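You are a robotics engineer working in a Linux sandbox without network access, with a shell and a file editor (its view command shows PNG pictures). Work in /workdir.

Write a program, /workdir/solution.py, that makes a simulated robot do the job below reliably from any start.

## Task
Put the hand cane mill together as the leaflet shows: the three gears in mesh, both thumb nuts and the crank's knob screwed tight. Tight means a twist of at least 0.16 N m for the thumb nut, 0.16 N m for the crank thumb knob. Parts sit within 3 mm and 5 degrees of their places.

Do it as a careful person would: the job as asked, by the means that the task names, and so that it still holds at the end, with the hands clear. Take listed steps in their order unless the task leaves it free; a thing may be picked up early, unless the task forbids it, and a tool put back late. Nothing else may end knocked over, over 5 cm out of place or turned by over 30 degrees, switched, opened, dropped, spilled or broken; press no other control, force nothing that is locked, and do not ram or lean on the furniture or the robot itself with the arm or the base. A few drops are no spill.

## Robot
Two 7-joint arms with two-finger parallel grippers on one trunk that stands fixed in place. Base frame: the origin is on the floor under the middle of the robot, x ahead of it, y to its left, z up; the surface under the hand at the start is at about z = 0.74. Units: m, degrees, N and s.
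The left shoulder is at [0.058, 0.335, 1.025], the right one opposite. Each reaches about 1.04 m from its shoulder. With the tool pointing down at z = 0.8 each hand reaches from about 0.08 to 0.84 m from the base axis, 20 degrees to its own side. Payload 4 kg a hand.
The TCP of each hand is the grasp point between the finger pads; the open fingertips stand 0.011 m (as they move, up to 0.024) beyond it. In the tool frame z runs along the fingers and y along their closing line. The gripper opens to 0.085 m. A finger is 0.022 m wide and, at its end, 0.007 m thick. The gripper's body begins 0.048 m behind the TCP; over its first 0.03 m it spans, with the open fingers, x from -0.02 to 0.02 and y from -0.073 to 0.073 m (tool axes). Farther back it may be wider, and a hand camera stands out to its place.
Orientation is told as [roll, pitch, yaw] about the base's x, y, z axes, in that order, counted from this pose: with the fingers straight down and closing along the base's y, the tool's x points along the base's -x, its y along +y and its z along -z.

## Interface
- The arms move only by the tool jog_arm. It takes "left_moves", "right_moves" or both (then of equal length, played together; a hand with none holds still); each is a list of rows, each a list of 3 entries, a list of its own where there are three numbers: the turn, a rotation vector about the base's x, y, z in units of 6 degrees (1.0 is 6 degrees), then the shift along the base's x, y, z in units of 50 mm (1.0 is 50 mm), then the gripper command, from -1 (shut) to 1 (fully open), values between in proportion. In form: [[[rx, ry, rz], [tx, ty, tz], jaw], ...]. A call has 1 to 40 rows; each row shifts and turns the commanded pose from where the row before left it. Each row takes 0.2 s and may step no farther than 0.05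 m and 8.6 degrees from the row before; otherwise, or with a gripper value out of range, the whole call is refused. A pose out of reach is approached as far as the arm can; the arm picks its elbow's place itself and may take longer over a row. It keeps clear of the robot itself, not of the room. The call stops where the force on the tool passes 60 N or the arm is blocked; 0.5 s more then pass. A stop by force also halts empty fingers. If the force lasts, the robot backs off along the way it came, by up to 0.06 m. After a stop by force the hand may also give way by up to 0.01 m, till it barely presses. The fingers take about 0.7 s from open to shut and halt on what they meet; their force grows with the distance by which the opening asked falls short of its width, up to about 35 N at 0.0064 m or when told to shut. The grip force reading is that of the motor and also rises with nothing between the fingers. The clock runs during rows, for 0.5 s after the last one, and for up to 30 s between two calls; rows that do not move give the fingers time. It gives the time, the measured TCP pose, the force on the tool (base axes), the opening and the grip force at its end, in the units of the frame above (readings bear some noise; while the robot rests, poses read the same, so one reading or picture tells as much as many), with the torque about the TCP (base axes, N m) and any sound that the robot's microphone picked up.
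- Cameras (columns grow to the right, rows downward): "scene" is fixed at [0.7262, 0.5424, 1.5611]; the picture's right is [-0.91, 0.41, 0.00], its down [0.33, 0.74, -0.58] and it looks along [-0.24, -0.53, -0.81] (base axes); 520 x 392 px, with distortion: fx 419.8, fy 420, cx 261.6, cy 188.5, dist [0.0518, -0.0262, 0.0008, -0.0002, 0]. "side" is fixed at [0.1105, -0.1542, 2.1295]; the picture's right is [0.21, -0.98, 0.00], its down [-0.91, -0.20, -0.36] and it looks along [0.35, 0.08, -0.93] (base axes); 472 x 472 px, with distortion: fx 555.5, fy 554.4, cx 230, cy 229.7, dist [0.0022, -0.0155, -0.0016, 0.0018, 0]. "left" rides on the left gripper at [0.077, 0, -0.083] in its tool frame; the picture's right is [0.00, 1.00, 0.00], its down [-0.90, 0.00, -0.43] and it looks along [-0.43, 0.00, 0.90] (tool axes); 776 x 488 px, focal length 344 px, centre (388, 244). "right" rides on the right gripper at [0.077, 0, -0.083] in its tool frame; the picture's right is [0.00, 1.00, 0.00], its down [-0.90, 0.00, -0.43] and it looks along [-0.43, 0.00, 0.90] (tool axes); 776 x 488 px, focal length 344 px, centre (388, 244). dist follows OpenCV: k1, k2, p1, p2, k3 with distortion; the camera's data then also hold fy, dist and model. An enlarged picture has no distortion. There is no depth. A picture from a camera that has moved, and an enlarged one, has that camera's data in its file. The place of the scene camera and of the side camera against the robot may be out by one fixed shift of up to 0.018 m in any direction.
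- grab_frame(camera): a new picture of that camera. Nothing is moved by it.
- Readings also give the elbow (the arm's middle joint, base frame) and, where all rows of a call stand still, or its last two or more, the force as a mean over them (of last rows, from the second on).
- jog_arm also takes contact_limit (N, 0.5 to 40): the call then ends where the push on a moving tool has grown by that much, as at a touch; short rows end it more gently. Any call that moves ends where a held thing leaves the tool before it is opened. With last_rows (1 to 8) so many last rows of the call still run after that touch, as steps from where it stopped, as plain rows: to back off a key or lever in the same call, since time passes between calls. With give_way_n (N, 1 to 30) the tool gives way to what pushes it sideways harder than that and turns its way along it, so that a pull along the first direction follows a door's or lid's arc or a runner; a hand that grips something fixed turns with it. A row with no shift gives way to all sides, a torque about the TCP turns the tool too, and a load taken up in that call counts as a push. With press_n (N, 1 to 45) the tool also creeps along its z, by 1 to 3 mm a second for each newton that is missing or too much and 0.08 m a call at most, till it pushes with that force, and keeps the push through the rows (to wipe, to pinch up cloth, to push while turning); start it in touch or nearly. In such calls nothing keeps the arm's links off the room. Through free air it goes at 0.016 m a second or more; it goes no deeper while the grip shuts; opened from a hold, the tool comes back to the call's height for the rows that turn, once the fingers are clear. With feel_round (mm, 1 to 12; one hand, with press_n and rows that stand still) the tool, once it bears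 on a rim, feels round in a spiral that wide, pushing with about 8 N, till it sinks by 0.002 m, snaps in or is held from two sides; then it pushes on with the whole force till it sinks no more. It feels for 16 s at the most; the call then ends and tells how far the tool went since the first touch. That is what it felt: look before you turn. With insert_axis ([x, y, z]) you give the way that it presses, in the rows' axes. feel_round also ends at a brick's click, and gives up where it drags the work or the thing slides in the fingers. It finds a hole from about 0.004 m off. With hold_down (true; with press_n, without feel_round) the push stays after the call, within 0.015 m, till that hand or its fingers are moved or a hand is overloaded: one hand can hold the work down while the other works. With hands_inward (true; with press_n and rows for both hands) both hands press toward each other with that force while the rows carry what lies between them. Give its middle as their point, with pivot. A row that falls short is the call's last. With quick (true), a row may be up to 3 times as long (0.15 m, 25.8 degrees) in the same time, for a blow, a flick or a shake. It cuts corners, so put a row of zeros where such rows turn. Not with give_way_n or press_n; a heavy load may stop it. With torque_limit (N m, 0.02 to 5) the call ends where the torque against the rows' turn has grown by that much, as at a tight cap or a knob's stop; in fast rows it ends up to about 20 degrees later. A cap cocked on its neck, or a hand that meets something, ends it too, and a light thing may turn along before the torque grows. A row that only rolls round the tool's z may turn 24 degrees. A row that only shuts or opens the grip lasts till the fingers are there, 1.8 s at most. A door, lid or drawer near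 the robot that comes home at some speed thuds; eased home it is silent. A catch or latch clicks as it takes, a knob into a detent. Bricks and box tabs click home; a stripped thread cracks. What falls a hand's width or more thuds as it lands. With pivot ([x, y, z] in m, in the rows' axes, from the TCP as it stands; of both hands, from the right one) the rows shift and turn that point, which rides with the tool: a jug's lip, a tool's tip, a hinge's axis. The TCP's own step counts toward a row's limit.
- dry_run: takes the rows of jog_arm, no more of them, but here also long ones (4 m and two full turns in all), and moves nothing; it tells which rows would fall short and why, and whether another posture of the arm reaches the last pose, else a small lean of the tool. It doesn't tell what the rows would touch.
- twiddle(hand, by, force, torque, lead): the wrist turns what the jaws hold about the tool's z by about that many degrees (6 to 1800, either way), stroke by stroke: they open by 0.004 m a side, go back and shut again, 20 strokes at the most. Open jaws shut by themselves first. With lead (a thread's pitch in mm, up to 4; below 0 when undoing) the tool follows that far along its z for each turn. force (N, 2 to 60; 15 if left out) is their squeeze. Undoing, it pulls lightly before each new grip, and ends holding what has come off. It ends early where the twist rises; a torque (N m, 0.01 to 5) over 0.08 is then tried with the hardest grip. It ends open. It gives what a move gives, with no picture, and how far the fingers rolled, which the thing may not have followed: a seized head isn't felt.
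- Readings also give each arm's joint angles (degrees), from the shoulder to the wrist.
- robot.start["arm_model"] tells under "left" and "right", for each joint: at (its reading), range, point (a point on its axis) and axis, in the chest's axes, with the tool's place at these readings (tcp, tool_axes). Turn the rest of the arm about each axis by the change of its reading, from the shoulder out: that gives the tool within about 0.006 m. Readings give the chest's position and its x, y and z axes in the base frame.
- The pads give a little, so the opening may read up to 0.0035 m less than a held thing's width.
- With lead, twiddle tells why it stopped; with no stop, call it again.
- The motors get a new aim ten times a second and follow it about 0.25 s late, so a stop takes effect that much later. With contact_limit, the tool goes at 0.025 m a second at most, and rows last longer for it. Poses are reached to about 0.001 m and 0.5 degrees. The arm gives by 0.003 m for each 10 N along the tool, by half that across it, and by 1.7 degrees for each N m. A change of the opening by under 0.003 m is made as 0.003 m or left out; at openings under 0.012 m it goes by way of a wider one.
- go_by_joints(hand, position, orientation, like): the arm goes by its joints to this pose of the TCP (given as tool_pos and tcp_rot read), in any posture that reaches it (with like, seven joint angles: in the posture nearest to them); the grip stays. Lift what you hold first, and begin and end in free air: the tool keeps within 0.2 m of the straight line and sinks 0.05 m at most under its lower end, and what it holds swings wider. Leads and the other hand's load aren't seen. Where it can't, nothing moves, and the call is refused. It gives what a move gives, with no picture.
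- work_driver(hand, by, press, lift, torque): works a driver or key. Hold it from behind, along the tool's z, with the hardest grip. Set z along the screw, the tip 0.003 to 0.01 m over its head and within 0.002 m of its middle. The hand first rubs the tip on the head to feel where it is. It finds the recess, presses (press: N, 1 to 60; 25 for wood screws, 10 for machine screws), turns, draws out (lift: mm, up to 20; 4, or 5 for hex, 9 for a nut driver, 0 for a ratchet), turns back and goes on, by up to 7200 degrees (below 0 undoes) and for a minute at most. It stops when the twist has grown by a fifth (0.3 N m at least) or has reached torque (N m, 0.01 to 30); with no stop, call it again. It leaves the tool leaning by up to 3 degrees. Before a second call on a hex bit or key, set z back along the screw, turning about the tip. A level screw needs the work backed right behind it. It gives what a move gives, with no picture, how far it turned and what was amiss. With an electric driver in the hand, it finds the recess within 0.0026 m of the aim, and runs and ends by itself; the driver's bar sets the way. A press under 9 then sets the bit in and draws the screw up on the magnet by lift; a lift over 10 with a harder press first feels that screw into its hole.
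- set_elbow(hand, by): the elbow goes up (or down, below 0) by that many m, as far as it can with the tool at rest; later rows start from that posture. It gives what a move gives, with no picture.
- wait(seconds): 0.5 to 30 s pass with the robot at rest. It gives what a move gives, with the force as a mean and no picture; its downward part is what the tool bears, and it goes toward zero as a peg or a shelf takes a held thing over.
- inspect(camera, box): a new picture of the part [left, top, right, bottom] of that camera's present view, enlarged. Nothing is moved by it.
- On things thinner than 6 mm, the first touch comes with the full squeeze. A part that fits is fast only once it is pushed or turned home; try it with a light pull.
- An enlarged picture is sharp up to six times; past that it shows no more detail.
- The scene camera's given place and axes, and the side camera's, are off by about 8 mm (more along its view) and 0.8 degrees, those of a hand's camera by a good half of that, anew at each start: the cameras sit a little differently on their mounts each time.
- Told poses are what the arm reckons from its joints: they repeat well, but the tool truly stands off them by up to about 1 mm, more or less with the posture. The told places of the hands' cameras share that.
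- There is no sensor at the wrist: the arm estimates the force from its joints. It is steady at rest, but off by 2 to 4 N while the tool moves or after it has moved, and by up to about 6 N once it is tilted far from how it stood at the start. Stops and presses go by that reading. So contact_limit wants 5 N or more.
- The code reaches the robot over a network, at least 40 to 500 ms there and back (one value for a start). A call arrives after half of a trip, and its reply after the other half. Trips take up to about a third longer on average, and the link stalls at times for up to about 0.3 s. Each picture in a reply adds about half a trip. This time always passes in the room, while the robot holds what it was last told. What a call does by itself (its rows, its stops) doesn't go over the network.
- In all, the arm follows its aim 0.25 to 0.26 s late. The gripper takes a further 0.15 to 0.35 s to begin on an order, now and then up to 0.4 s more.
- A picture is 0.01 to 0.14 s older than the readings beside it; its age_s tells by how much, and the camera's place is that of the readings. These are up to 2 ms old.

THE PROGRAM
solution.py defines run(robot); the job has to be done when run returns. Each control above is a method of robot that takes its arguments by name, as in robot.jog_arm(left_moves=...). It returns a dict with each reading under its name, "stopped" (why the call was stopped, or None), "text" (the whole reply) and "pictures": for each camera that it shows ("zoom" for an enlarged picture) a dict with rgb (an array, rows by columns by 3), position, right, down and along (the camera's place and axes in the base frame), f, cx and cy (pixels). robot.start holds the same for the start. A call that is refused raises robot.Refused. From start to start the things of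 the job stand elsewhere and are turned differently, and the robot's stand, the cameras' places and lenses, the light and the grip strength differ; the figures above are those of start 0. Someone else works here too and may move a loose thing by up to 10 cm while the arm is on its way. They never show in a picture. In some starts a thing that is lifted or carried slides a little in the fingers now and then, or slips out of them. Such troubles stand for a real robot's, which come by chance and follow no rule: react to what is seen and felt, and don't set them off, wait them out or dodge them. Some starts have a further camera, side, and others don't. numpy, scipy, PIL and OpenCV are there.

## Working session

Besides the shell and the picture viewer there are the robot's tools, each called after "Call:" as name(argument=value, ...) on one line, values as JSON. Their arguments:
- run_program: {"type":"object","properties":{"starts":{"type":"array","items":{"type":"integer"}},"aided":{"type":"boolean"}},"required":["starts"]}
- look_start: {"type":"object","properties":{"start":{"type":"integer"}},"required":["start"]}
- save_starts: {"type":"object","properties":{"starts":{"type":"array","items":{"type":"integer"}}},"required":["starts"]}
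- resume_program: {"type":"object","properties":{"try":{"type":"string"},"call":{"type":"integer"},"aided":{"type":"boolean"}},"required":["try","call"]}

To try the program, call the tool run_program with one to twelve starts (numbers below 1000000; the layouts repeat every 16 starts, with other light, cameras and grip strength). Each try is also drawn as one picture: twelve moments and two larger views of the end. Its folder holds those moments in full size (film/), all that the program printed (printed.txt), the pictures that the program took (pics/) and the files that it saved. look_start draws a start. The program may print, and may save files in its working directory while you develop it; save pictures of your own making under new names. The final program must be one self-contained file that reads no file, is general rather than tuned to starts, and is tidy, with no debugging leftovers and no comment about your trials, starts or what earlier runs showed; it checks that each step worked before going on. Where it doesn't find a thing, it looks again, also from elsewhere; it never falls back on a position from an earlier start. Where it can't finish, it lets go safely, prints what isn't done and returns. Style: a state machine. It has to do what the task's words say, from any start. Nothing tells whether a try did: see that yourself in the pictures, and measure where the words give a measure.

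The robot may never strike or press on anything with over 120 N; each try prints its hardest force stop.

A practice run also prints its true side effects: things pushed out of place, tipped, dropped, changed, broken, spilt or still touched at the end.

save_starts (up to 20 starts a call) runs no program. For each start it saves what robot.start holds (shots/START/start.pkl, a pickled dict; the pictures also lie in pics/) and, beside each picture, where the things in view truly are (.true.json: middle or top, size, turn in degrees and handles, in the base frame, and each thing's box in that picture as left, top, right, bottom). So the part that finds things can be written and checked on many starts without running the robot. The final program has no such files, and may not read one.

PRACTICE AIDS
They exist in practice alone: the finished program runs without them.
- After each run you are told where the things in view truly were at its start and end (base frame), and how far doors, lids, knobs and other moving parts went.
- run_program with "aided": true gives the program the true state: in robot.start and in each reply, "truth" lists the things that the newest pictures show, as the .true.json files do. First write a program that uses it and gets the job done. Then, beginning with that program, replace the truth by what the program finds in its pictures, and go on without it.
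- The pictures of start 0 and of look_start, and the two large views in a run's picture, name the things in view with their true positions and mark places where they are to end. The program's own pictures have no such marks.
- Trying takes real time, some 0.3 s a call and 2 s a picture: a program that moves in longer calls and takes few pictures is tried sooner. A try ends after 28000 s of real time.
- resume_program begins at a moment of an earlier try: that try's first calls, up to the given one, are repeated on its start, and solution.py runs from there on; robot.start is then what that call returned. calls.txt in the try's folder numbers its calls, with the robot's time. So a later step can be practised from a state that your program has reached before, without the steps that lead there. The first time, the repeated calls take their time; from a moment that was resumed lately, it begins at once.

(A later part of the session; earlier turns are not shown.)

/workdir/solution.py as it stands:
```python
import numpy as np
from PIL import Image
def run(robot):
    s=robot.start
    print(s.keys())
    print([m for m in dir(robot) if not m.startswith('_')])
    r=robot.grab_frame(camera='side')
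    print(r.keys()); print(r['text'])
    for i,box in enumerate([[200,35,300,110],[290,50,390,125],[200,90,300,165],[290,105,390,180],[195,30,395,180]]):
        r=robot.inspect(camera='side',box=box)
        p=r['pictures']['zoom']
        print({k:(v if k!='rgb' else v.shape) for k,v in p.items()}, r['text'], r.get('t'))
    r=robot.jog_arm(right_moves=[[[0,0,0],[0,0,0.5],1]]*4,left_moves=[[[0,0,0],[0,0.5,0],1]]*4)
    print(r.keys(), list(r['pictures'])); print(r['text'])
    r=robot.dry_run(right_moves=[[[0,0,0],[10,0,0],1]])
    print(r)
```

View /tmp/a.png

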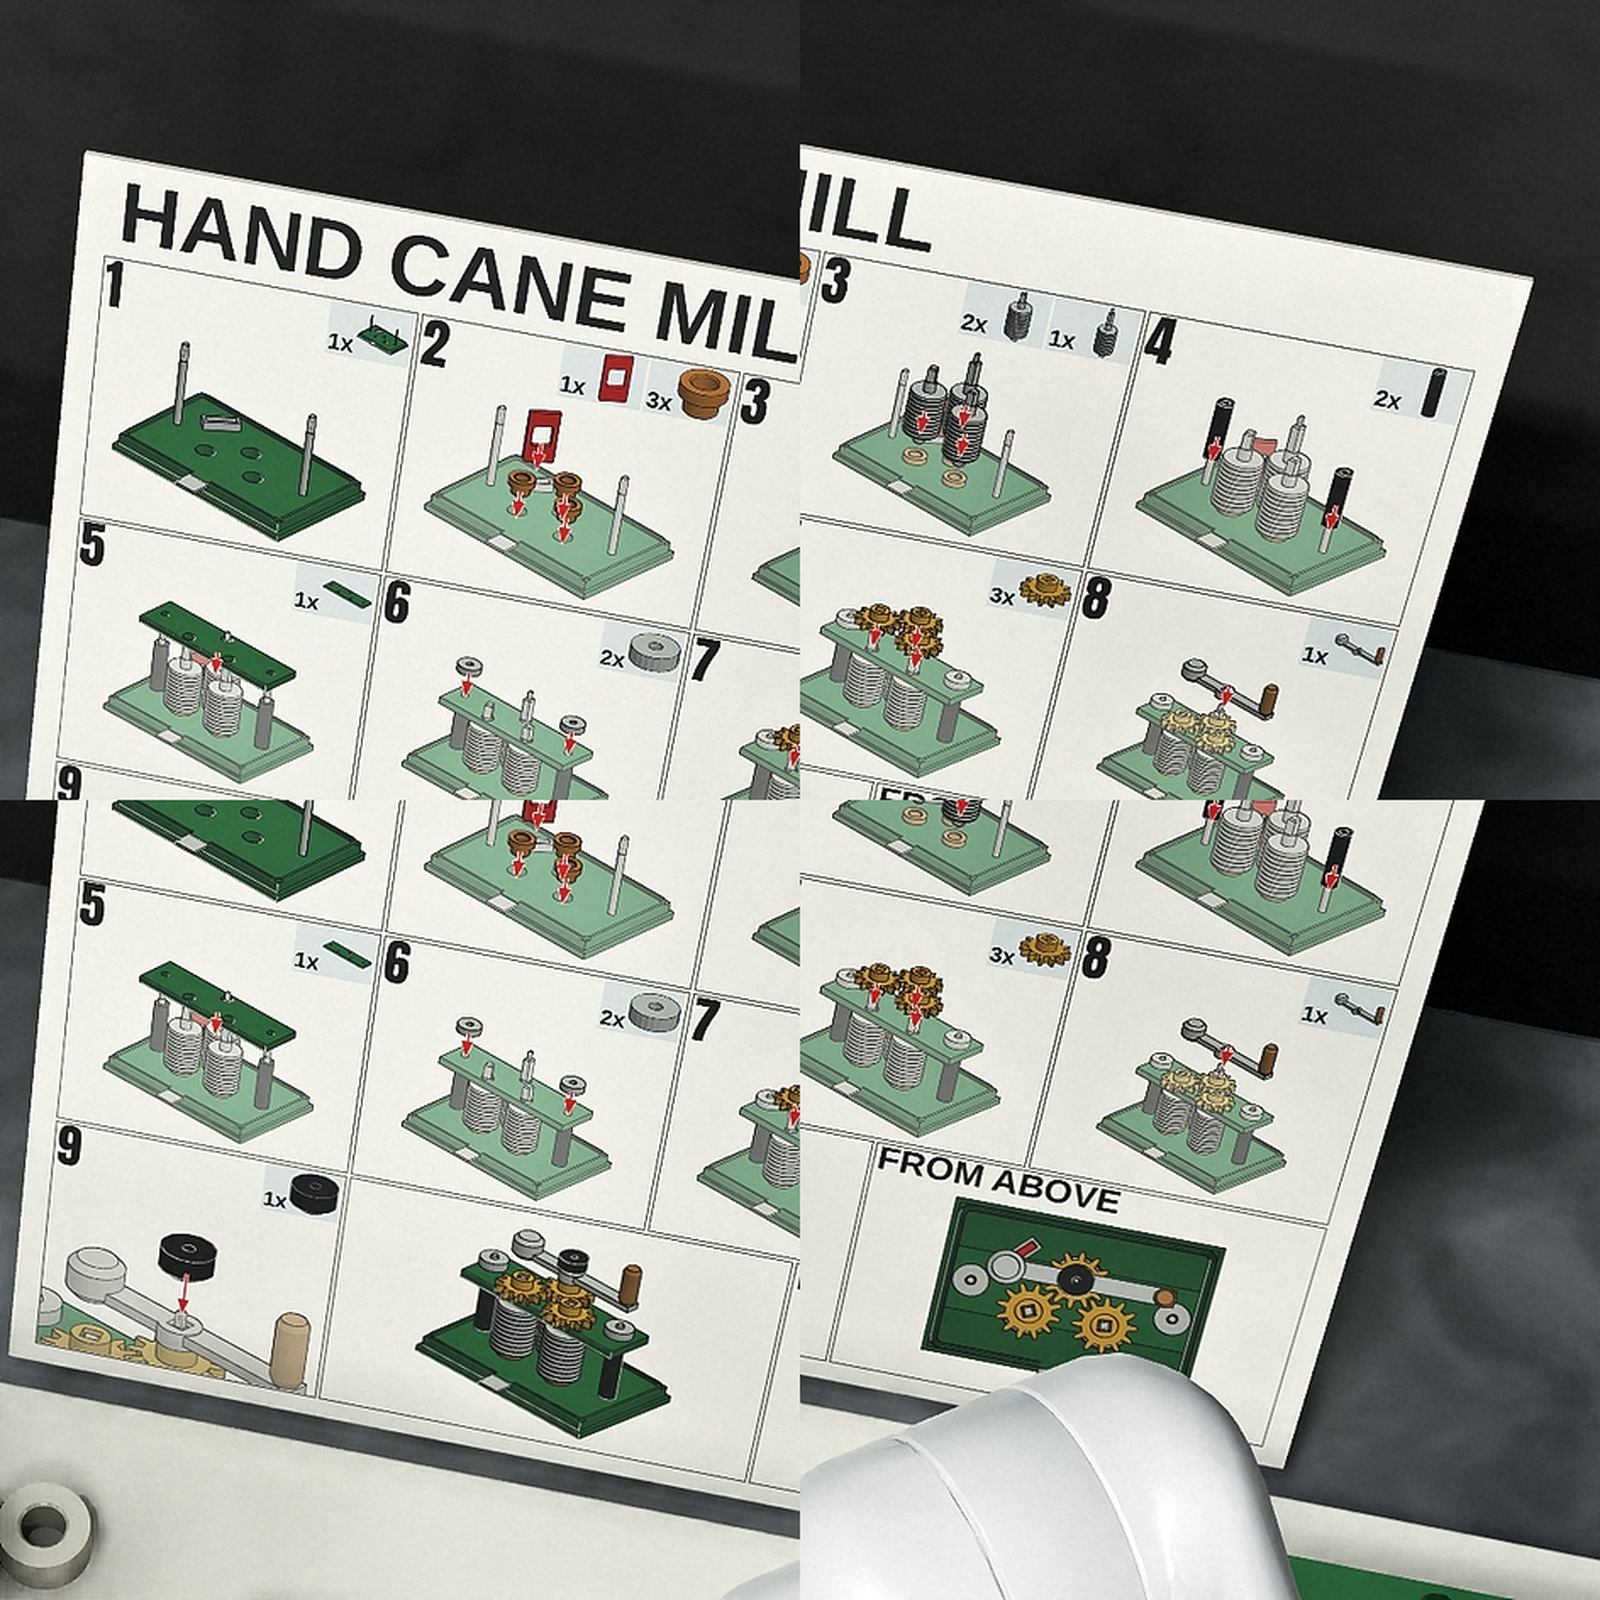

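View /workdir/runs/002_start0/film.png

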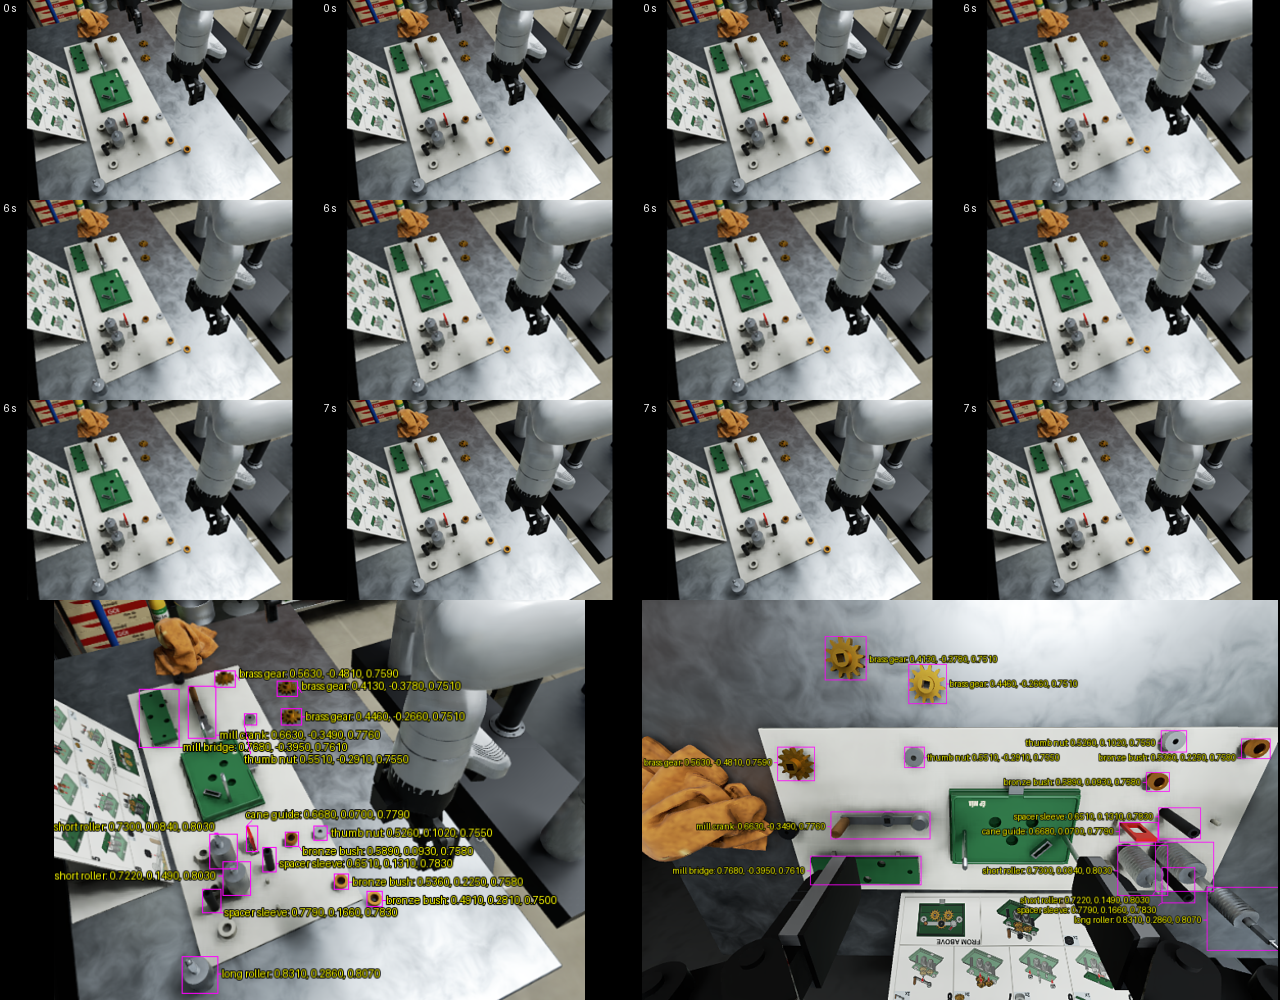

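```bash
mkdir -p /workdir/dev && cd /workdir
cat > dev/xlib.py <<'EOF'
import numpy as np, pickle
from scipy.spatial.transform import Rotation as Rot
R0=np.diag([-1.,1,-1])
CAMP=np.array([0.077,0,-0.083]); a_=np.radians(25.5)
CAMR=np.array([[0,1,0],[-np.cos(a_),0,-np.sin(a_)],[-np.sin(a_),0,np.cos(a_)]]).T
def rpy(r,p,y): return Rot.from_euler('xyz',[r,p,y],degrees=True).as_matrix()@R0
class X:
    def __init__(s,robot):
        s.r=robot; s.last=robot.start; s.jaw={'left':1,'right':1}; s.n=0
    def pose(s,h): return np.array(s.last[h+'_tool_pos']),rpy(*s.last[h+'_tcp_rot'])
    def move(s,h,p,R=None,jaw=None,step=0.04,rstep=8,**kw):
        p0,R0_=s.pose(h)
        if R is None: R=R0_
        if jaw is not None: s.jaw[h]=jaw
        d=np.array(p)-p0; rv=Rot.from_matrix(R@R0_.T).as_rotvec(degrees=True)
        n=max(1,int(np.ceil(max(np.linalg.norm(d)/step,np.linalg.norm(rv)/rstep))))
        rows=[[list(rv/n/6),list(d/n/0.05),s.jaw[h]]]*n
        while rows:
            s.last=s.r.jog_arm(**{h+'_moves':rows[:40]},**kw); rows=rows[40:]
            if s.last['stopped']: print('STOP',s.last['stopped']); break
        return s.last
    def look(s,h,t,dist,tilt,yaw=0,field=None,tag=''):
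        R=rpy(0,25.5-tilt,yaw); Rc=R@CAMR
        c=np.array(t)-Rc[:,2]*dist
        p=c-R@CAMP
        s.move(h,p,R)
        e=np.linalg.norm(s.pose(h)[0]-p)
        if field:
            w=min(776,344*field/dist); hh=w*488/776
            s.r.inspect(camera=h,box=[388-w/2,244-hh/2,388+w/2,244+hh/2])
        else: s.r.grab_frame(camera=h)
        s.n+=1
        print(s.n,tag,h,np.round(p,3),'err %.4f'%e)
EOF
cat dev/xlib.py > solution.py; cat >> solution.py <<'EOF'
def run(robot):
    x=X(robot)
    x.move('left',[0.4,0.45,1.1])
    B=[0.67,-0.11,0.77]
    x.look('right',B,0.3,0,0,0.36,'base top')
    x.look('right',B,0.3,25,0,0.36,'base 25')
    x.look('right',[0.67,-0.11,0.80],0.3,55,0,0.36,'base 55')
    x.look('right',[0.67,-0.11,0.80],0.3,50,70,0.36,'base 50 y70')
    x.look('right',[0.446,-0.266,0.751],0.2,0,0,0.11,'gear top')
    x.look('right',[0.446,-0.266,0.751],0.22,55,40,0.11,'gear 55')
    x.look('right',[0.551,-0.291,0.755],0.2,0,0,0.08,'nut top')
    x.look('right',[0.551,-0.291,0.755],0.22,55,0,0.08,'nut 55')
    x.look('right',[0.663,-0.349,0.77],0.25,0,0,0.2,'crank top')
    x.look('right',[0.663,-0.349,0.77],0.25,55,0,0.2,'crank 55')
    x.look('right',[0.768,-0.395,0.761],0.25,10,0,0.24,'bridge top')
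    x.look('right',[0.768,-0.395,0.761],0.25,55,0,0.24,'bridge 55')
    x.look('right',[0.67,-0.49,0.755],0.2,10,0,0.14,'knob top')
    x.look('right',[0.67,-0.49,0.755],0.22,55,0,0.14,'knob 55')
    x.move('right',[0.4,-0.45,1.1],rpy(0,0,0))
    x.look('left',[0.491,0.281,0.75],0.2,0,0,0.08,'bush top')
    x.look('left',[0.491,0.281,0.75],0.22,60,-20,0.08,'bush 55')
    x.look('left',[0.68,0.14,0.78],0.35,0,0,0.4,'left top')
    x.look('left',[0.831,0.286,0.807],0.3,60,0,0.25,'long 60')
    x.look('left',[0.831,0.286,0.86],0.2,15,0,0.08,'long top')
    x.look('left',[0.668,0.07,0.779],0.28,55,0,0.14,'guide 55')
    x.look('left',[0.72,0.12,0.80],0.3,60,-20,0.25,'rollers 60')
    x.look('left',[0.651,0.131,0.81],0.22,10,0,0.08,'sleeve top')
EOF
```

```text
(no output)
```

Call:
run_program(starts=[0])

```text
start 0: the program ran to its end; ended at 85 s after 46 calls; force stops 0; side effects: none; picture: runs/003_start0/film.png
truly, at the start (base frame, m): bronze bush middle [0.491, 0.281, 0.75], turned 171.0 degrees; long roller middle [0.831, 0.286, 0.807], turned 102.0 degrees; brass gear middle [0.446, -0.266, 0.751], turned 167.0 degrees; bronze bush middle [0.536, 0.225, 0.758], turned 165.0 degrees; short roller middle [0.722, 0.149, 0.803], turned -92.0 degrees; brass gear middle [0.413, -0.378, 0.751], turned -174.0 degrees; bronze bush middle [0.589, 0.093, 0.758], turned 178.0 degrees; short roller middle [0.73, 0.084, 0.803], turned -178.0 degrees; brass gear middle [0.563, -0.481, 0.759], turned -90.0 degrees; cane guide middle [0.668, 0.07, 0.779], turned -90.0 degrees; mill bridge middle [0.768, -0.395, 0.761], turned -90.0 degrees; spacer sleeve middle [0.779, 0.166, 0.783], turned -54.0 degrees; spacer sleeve middle [0.651, 0.131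, 0.783], turned -176.0 degrees; mill crank middle [0.663, -0.349, 0.776], turned -90.0 degrees; thumb nut middle [0.526, 0.102, 0.755], turned 97.0 degrees; thumb nut middle [0.551, -0.291, 0.755], turned 53.0 degrees
truly, at the end (base frame, m): bronze bush middle [0.491, 0.281, 0.75], turned 171.0 degrees; long roller middle [0.831, 0.286, 0.807], turned 102.0 degrees; brass gear middle [0.446, -0.266, 0.751], turned 167.0 degrees; bronze bush middle [0.536, 0.225, 0.758], turned 165.0 degrees; short roller middle [0.722, 0.149, 0.803], turned -92.0 degrees; brass gear middle [0.413, -0.378, 0.751], turned -174.0 degrees; bronze bush middle [0.589, 0.093, 0.758], turned 178.0 degrees; short roller middle [0.73, 0.084, 0.803], turned -178.0 degrees; brass gear middle [0.563, -0.481, 0.759], turned -90.0 degrees; cane guide middle [0.668, 0.07, 0.779], turned -90.0 degrees; mill bridge middle [0.768, -0.395, 0.761], turned -90.0 degrees; spacer sleeve middle [0.779, 0.166, 0.783], turned -54.0 degrees; spacer sleeve middle [0.651, 0.131, 0.783], turned -176.0 degrees; mill crank middle [0.663, -0.349, 0.776], turned -90.0 degrees; thumb nut middle [0.526, 0.102, 0.755], turned 97.0 degrees; thumb nut middle [0.551, -0.291, 0.755], turned 53.0 degrees
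1 base top right [ 0.704 -0.11   0.962] err 0.0825
2 base 25 right [ 0.619 -0.11   0.958] err 0.0021
3 base 55 right [ 0.532 -0.11   0.938] err 0.0018
4 base 50 y70 right [ 0.627 -0.228  0.949] err 0.0288
5 gear top right [ 0.48  -0.266  0.843] err 0.0009
6 gear 55 right [ 0.391 -0.312  0.843] err 0.0019
7 nut top right [ 0.585 -0.291  0.847] err 0.0008
8 nut 55 right [ 0.479 -0.291  0.847] err 0.0012
9 crank top right [ 0.697 -0.349  0.912] err 0.0287
10 crank 55 right [ 0.566 -0.349  0.879] err 0.0010
11 bridge top right [ 0.777 -0.395  0.907] err 0.0471
12 bridge 55 right [ 0.671 -0.395  0.87 ] err 0.0010
13 knob top right [ 0.687 -0.49   0.851] err 0.0109
14 knob 55 right [ 0.598 -0.49   0.847] err 0.0005
15 bush top left [0.525 0.281 0.842] err 0.0006
16 bush 55 left [0.416 0.308 0.835] err 0.0081
17 left top left [0.714 0.14  1.022] err 0.0806
18 long 60 left [0.682 0.286 0.932] err 0.0012
19 long top left [0.84  0.286 0.958] err 0.0559
20 guide 55 left [0.547 0.07  0.905] err 0.0014
21 rollers 60 left [0.58  0.171 0.925] err 0.0016
22 sleeve top left [0.665 0.131 0.926] err 0.0034
```

```bash
cd /workdir; d=$(ls -d runs/* | tail -1); cat $d/printed.txt; ls $d/pics | grep png | paste -sd' '
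```

```text
1 base top right [ 0.704 -0.11   0.962] err 0.0825
2 base 25 right [ 0.619 -0.11   0.958] err 0.0021
3 base 55 right [ 0.532 -0.11   0.938] err 0.0018
4 base 50 y70 right [ 0.627 -0.228  0.949] err 0.0288
5 gear top right [ 0.48  -0.266  0.843] err 0.0009
6 gear 55 right [ 0.391 -0.312  0.843] err 0.0019
7 nut top right [ 0.585 -0.291  0.847] err 0.0008
8 nut 55 right [ 0.479 -0.291  0.847] err 0.0012
9 crank top right [ 0.697 -0.349  0.912] err 0.0287
10 crank 55 right [ 0.566 -0.349  0.879] err 0.0010
11 bridge top right [ 0.777 -0.395  0.907] err 0.0471
12 bridge 55 right [ 0.671 -0.395  0.87 ] err 0.0010
13 knob top right [ 0.687 -0.49   0.851] err 0.0109
14 knob 55 right [ 0.598 -0.49   0.847] err 0.0005
15 bush top left [0.525 0.281 0.842] err 0.0006
16 bush 55 left [0.416 0.308 0.835] err 0.0081
17 left top left [0.714 0.14  1.022] err 0.0806
18 long 60 left [0.682 0.286 0.932] err 0.0012
19 long top left [0.84  0.286 0.958] err 0.0559
20 guide 55 left [0.547 0.07  0.905] err 0.0014
21 rollers 60 left [0.58  0.171 0.925] err 0.0016
22 sleeve top left [0.665 0.131 0.926] err 0.0034
000_left.png 000_right.png 000_scene.png 000_side.png 004_zoom.png 006_zoom.png 009_zoom.png 011_zoom.png 014_zoom.png 016_zoom.png 019_zoom.png 021_zoom.png 024_zoom.png 026_zoom.png 029_zoom.png 031_zoom.png 034_zoom.png 036_zoom.png 040_zoom.png 043_zoom.png 045_zoom.png 048_zoom.png 051_zoom.png 053_zoom.png 056_zoom.png 058_zoom.png
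```

```bash
cd /workdir; cat > dev/mont.py <<'EOF'
import sys,glob
from PIL import Image
def mont(files,cols,out,scale=1.0):
    ims=[Image.open(f).convert('RGB') for f in files]
    w=max(i.width for i in ims); h=max(i.height for i in ims)
    M=Image.new('RGB',(w*cols,h*((len(ims)+cols-1)//cols)))
    for k,i in enumerate(ims): M.paste(i,((k%cols)*w,(k//cols)*h))
    if scale!=1: M=M.resize((int(M.width*scale),int(M.height*scale)),Image.LANCZOS)
    M.save(out)
if __name__=='__main__':
    d,cols,scale=sys.argv[1],int(sys.argv[2]),float(sys.argv[3])
    fs=[glob.glob(f'{d}/pics/{int(n):03d}_*.png')[0] for n in sys.argv[4:]]
    mont(fs,cols,'/tmp/a.png',scale)
EOF
python3 dev/mont.py runs/003_start0 2 1 4 6 9 11; cp /tmp/a.png /tmp/b.png; python3 dev/mont.py runs/003_start0 2 1 14 16 19 21 24 26
```

```text
(no output)
```

View /tmp/b.png

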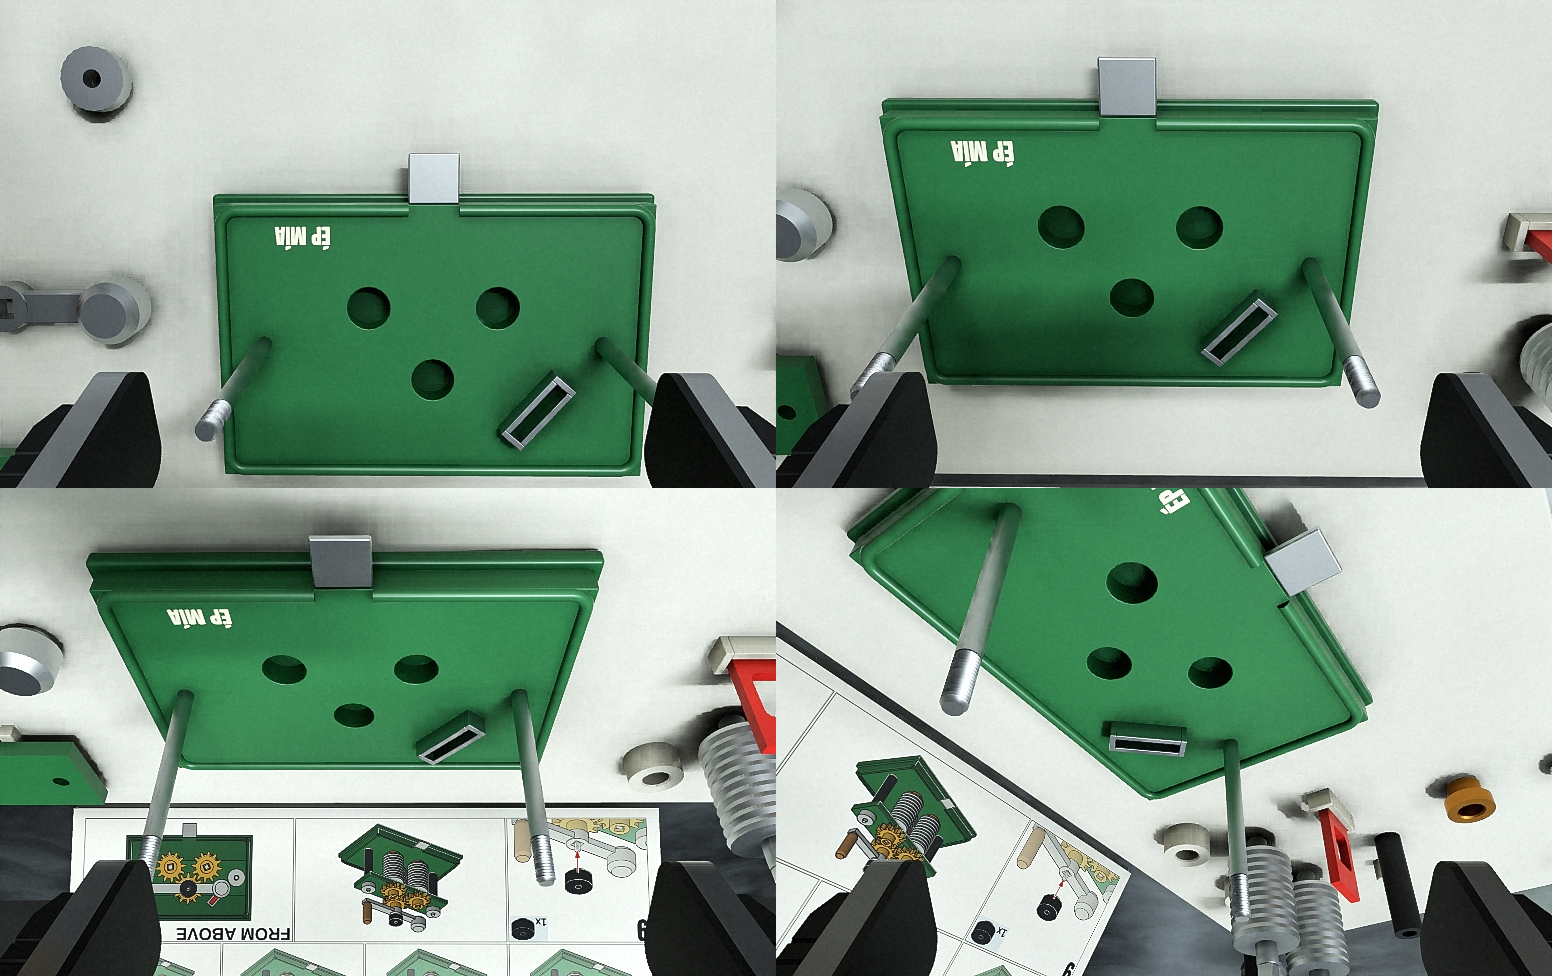

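View /tmp/a.png

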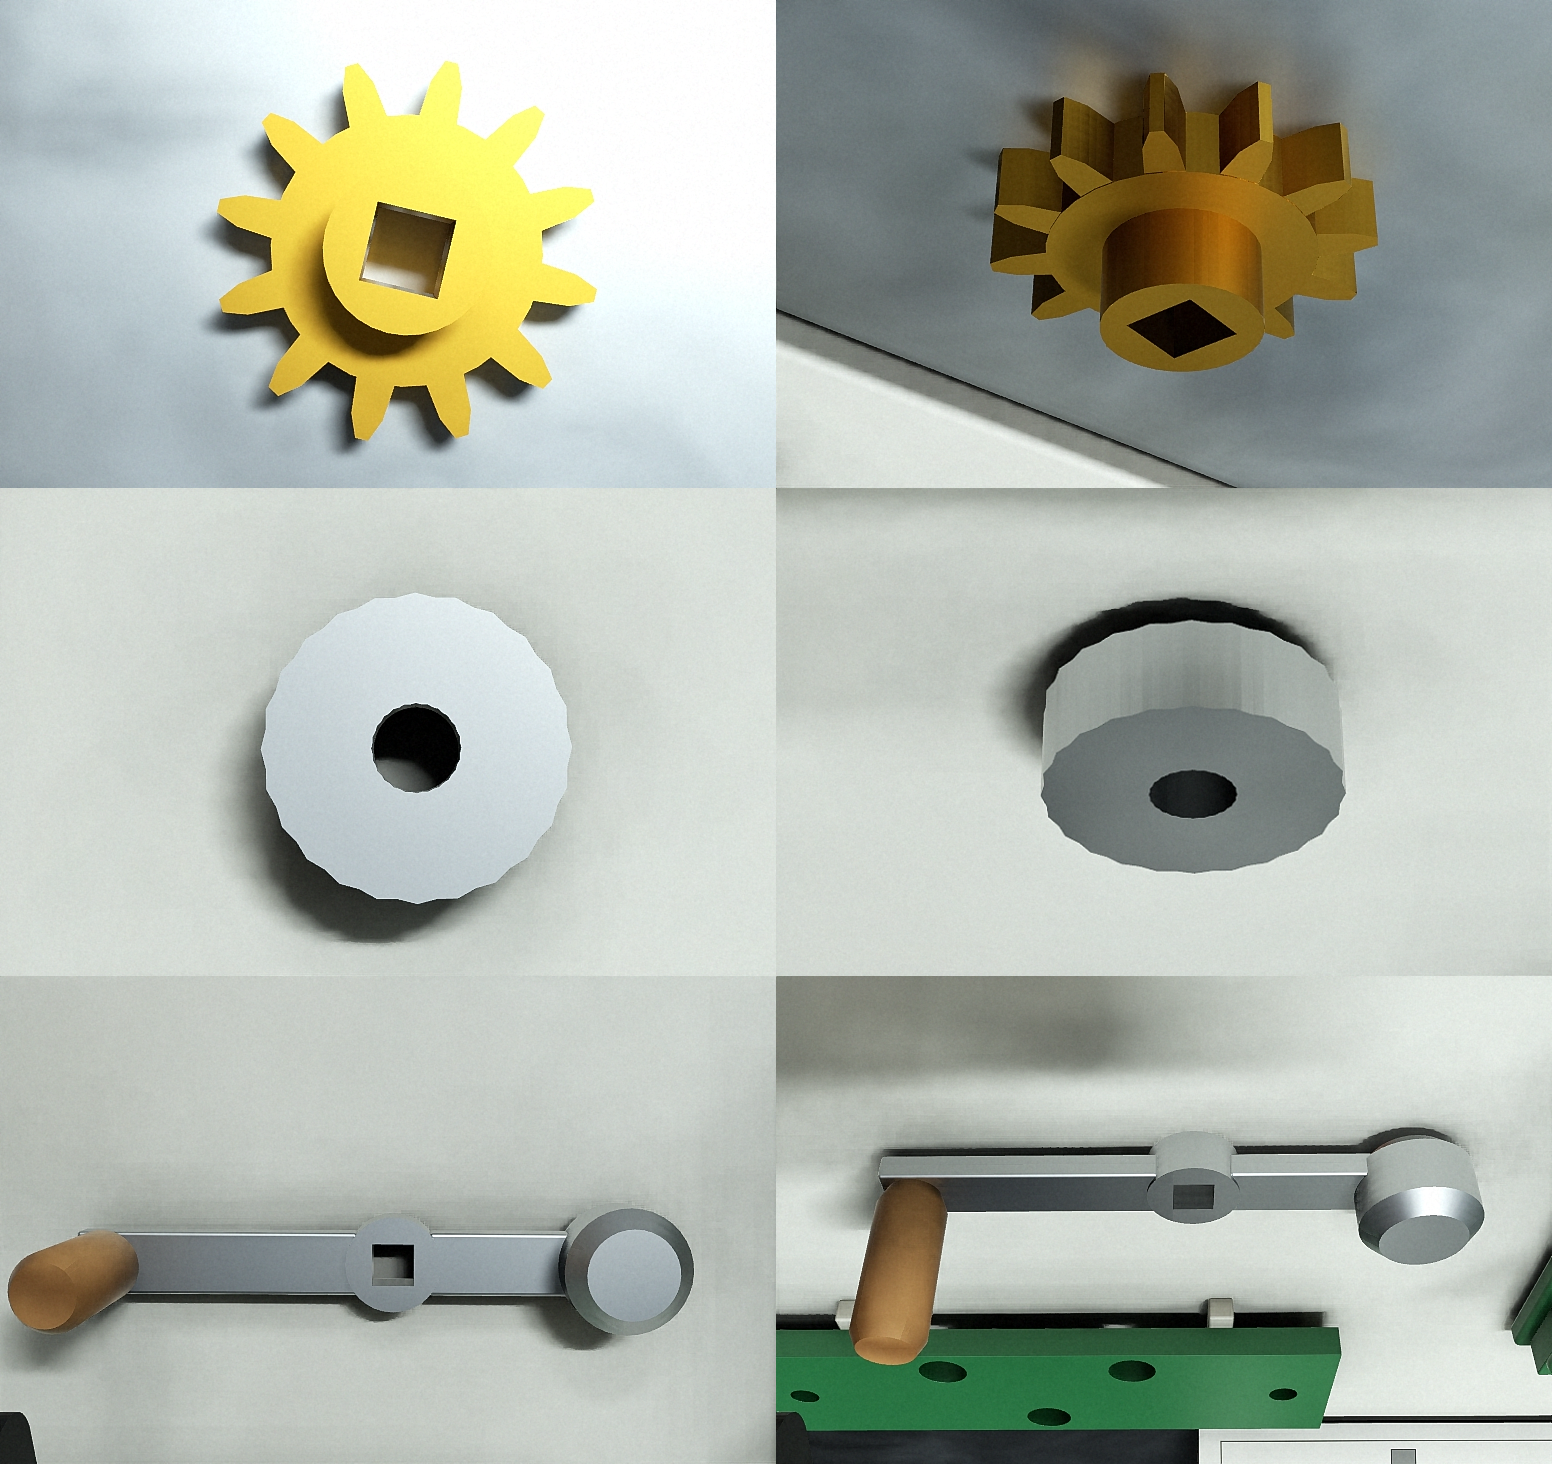

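```bash
cd /workdir; python3 dev/mont.py runs/003_start0 2 1 29 31 34 36 40 43; cp /tmp/a.png /tmp/b.png; python3 dev/mont.py runs/003_start0 2 1 45 48 51 53 56 58
```

```text
(no output)
```

View /tmp/b.png

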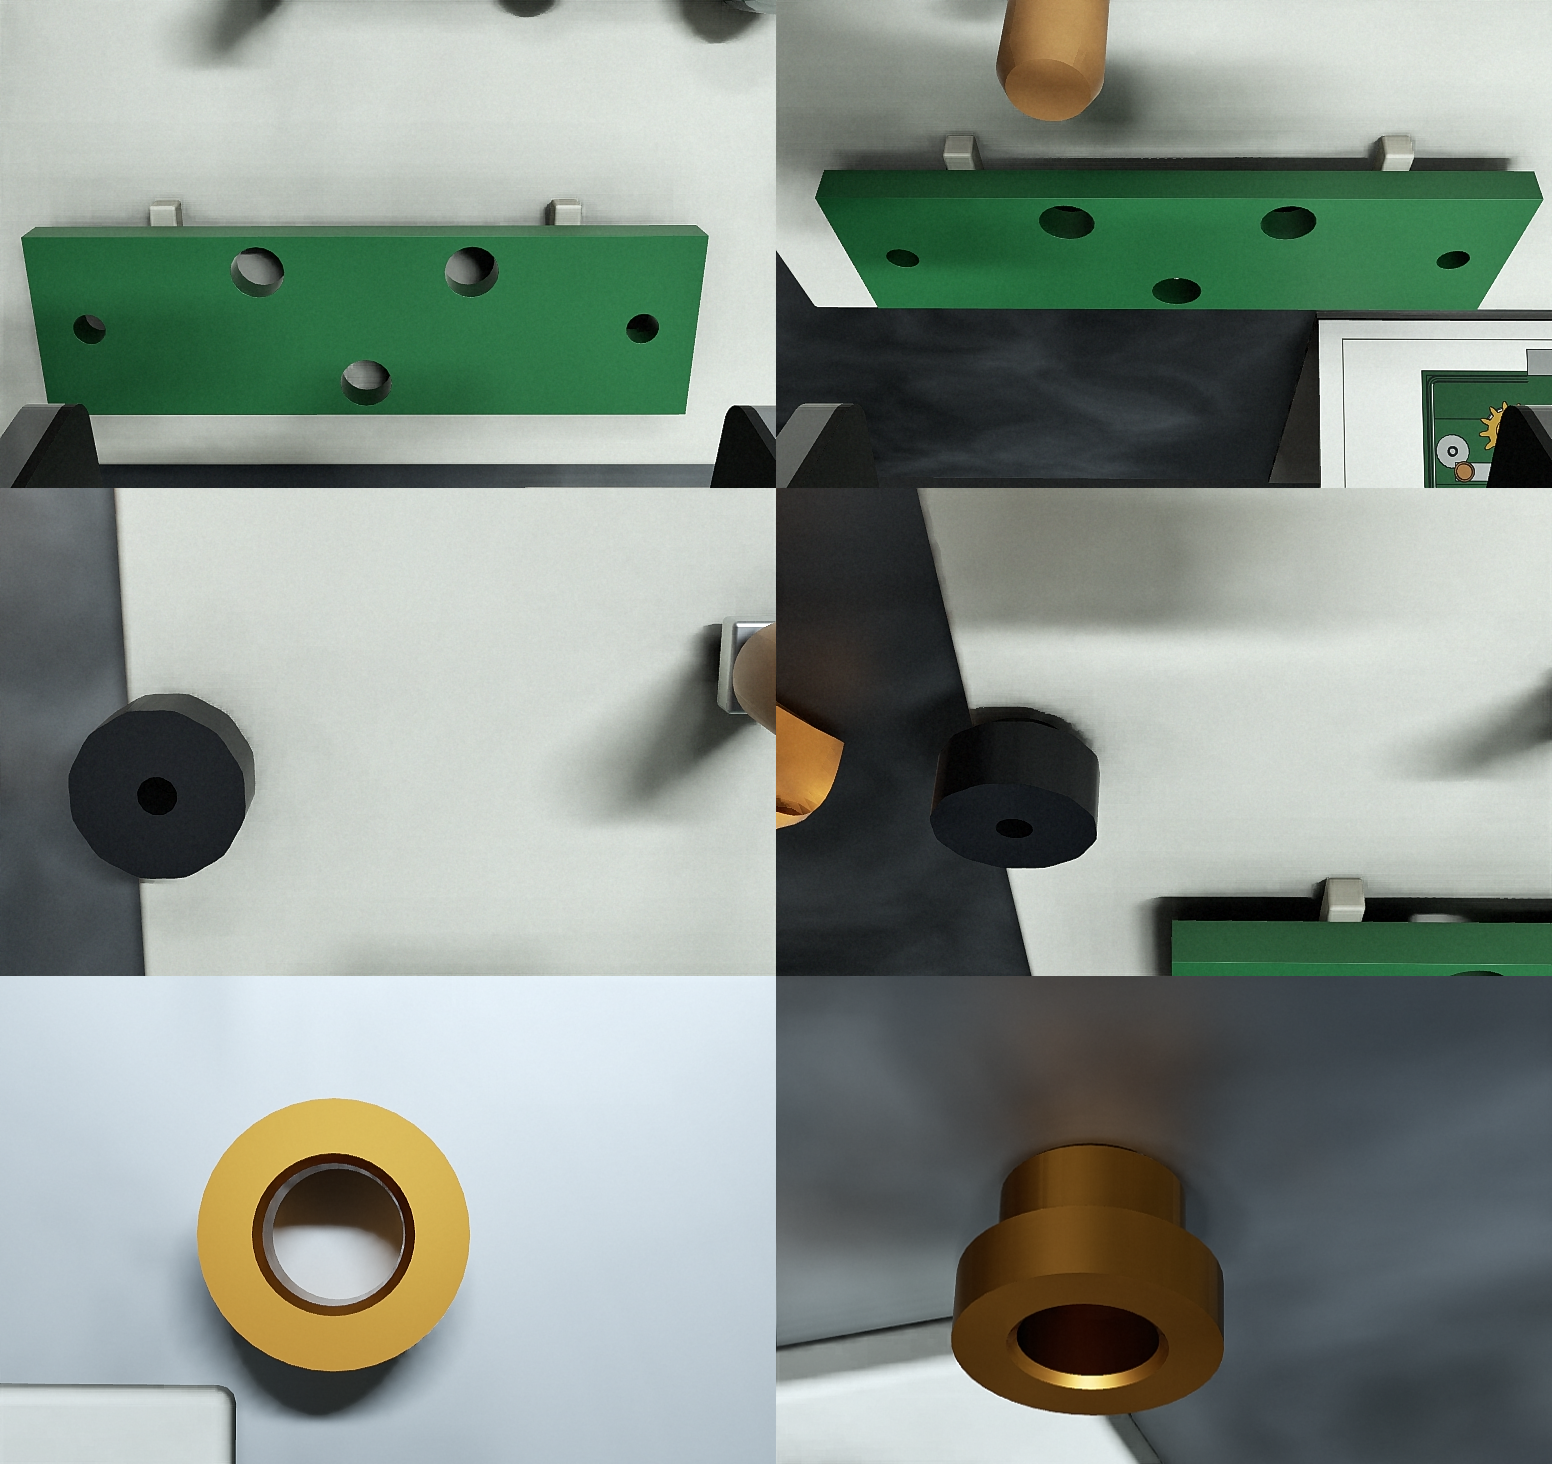

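View /tmp/a.png

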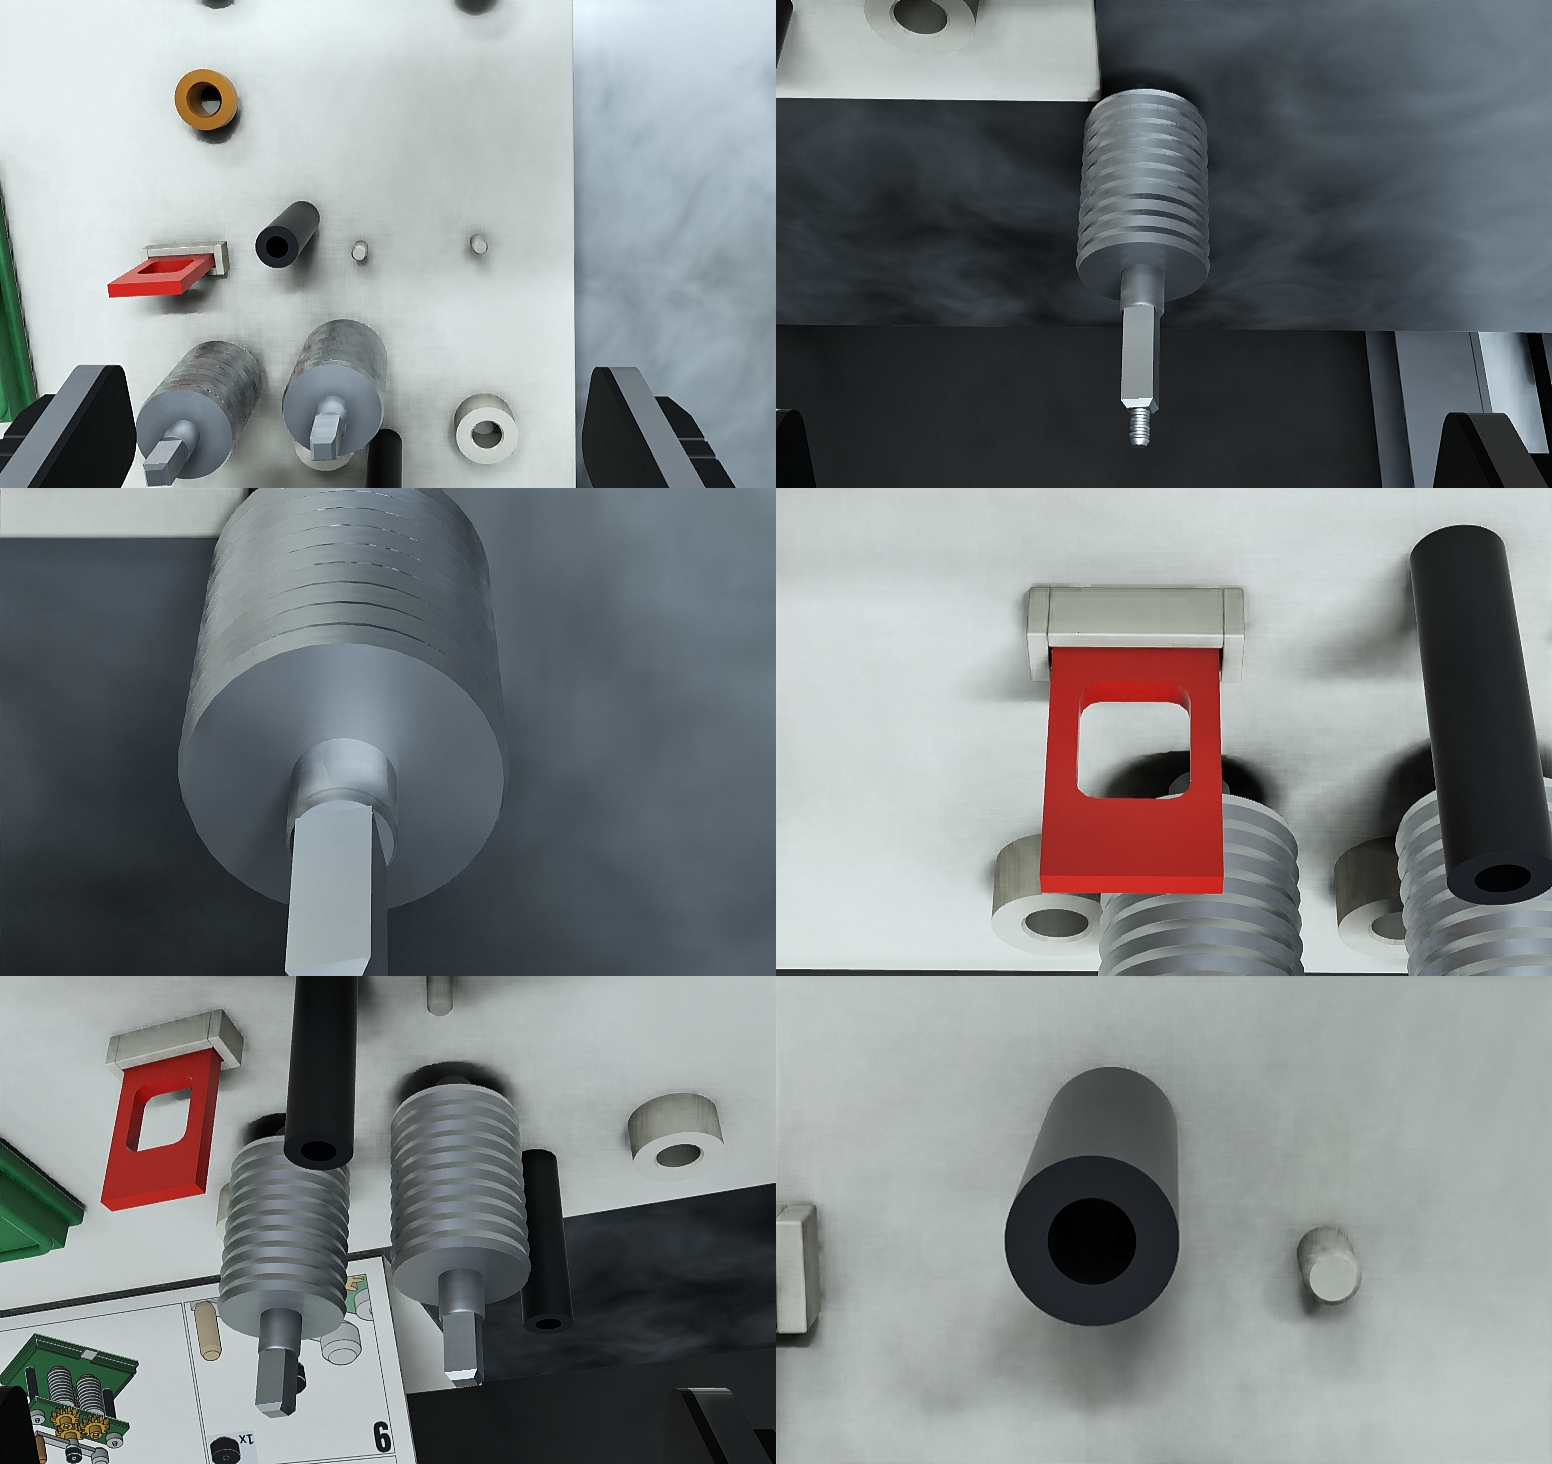

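```bash
cd /workdir
cat dev/xlib.py > solution.py; cat >> solution.py <<'EOF'
def run(robot):
    x=X(robot)
    x.move('left',[0.4,0.45,1.1])
    B=[0.675,-0.125,0.78]
    for tilt,yaw,d in [(25,0,.22),(25,45,.22),(25,90,.22),(25,-40,.22),(45,0,.25),(45,50,.25),(45,-45,.25),(60,0,.25),(15,20,.2),(25,150,.22)]:
        x.look('right',B,d,tilt,yaw,0.26,'base')
    x.look('right',[0.675,-0.125,0.78],.22,25,30,0.26,'base')
    for j in (1,0.3,-0.3,-1):
        x.move('right',[0.56,-0.125,0.85],rpy(0,0,0),jaw=j)
        robot.wait(seconds=1.5)
        x.last=robot.wait(seconds=.5)
        print('jaw',j,x.last['right_gripper_width'],x.last['right_grip_force'])
        robot.grab_frame(camera='right')
    x.move('right',[0.56,-0.125,0.95],rpy(0,0,0),jaw=1)
    x.look('right',[0.86,-0.25,0.78],.22,50,0,0.16,'leaflet above')
    x.move('right',[0.5,-0.2,0.95],rpy(0,0,0),jaw=1)
    x.look('right',[0.673,-0.542,0.755],.25,75,-10,0.08,'knob')
    x.move('right',[0.45,-0.3,1.0],rpy(0,0,0),jaw=1)
    x.move('right',[0.42,-0.12,0.95],rpy(0,0,90),jaw=1)
    x.look('left',[0.42,-0.12,1.02],.36,80,-90,0.5,'gripper')
    x.move('right',[0.42,-0.12,0.95],rpy(0,0,90),jaw=-0.3); robot.wait(seconds=1.5)
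    x.look('left',[0.42,-0.12,0.99],.36,85,-90,0.3,'gripper')
    x.move('right',[0.42,-0.12,0.95],rpy(0,0,90),jaw=1); robot.wait(seconds=1.5)
    x.look('left',[0.42,-0.12,0.99],.36,85,-90,0.3,'gripper')
    x.move('right',[0.42,-0.12,0.95],rpy(0,0,0),jaw=-0.3); robot.wait(seconds=1.5)
    x.look('left',[0.40,-0.12,1.04],.36,80,-90,0.5,'gripper')
    print(x.last['text'])
EOF
```

```text
(no output)
```

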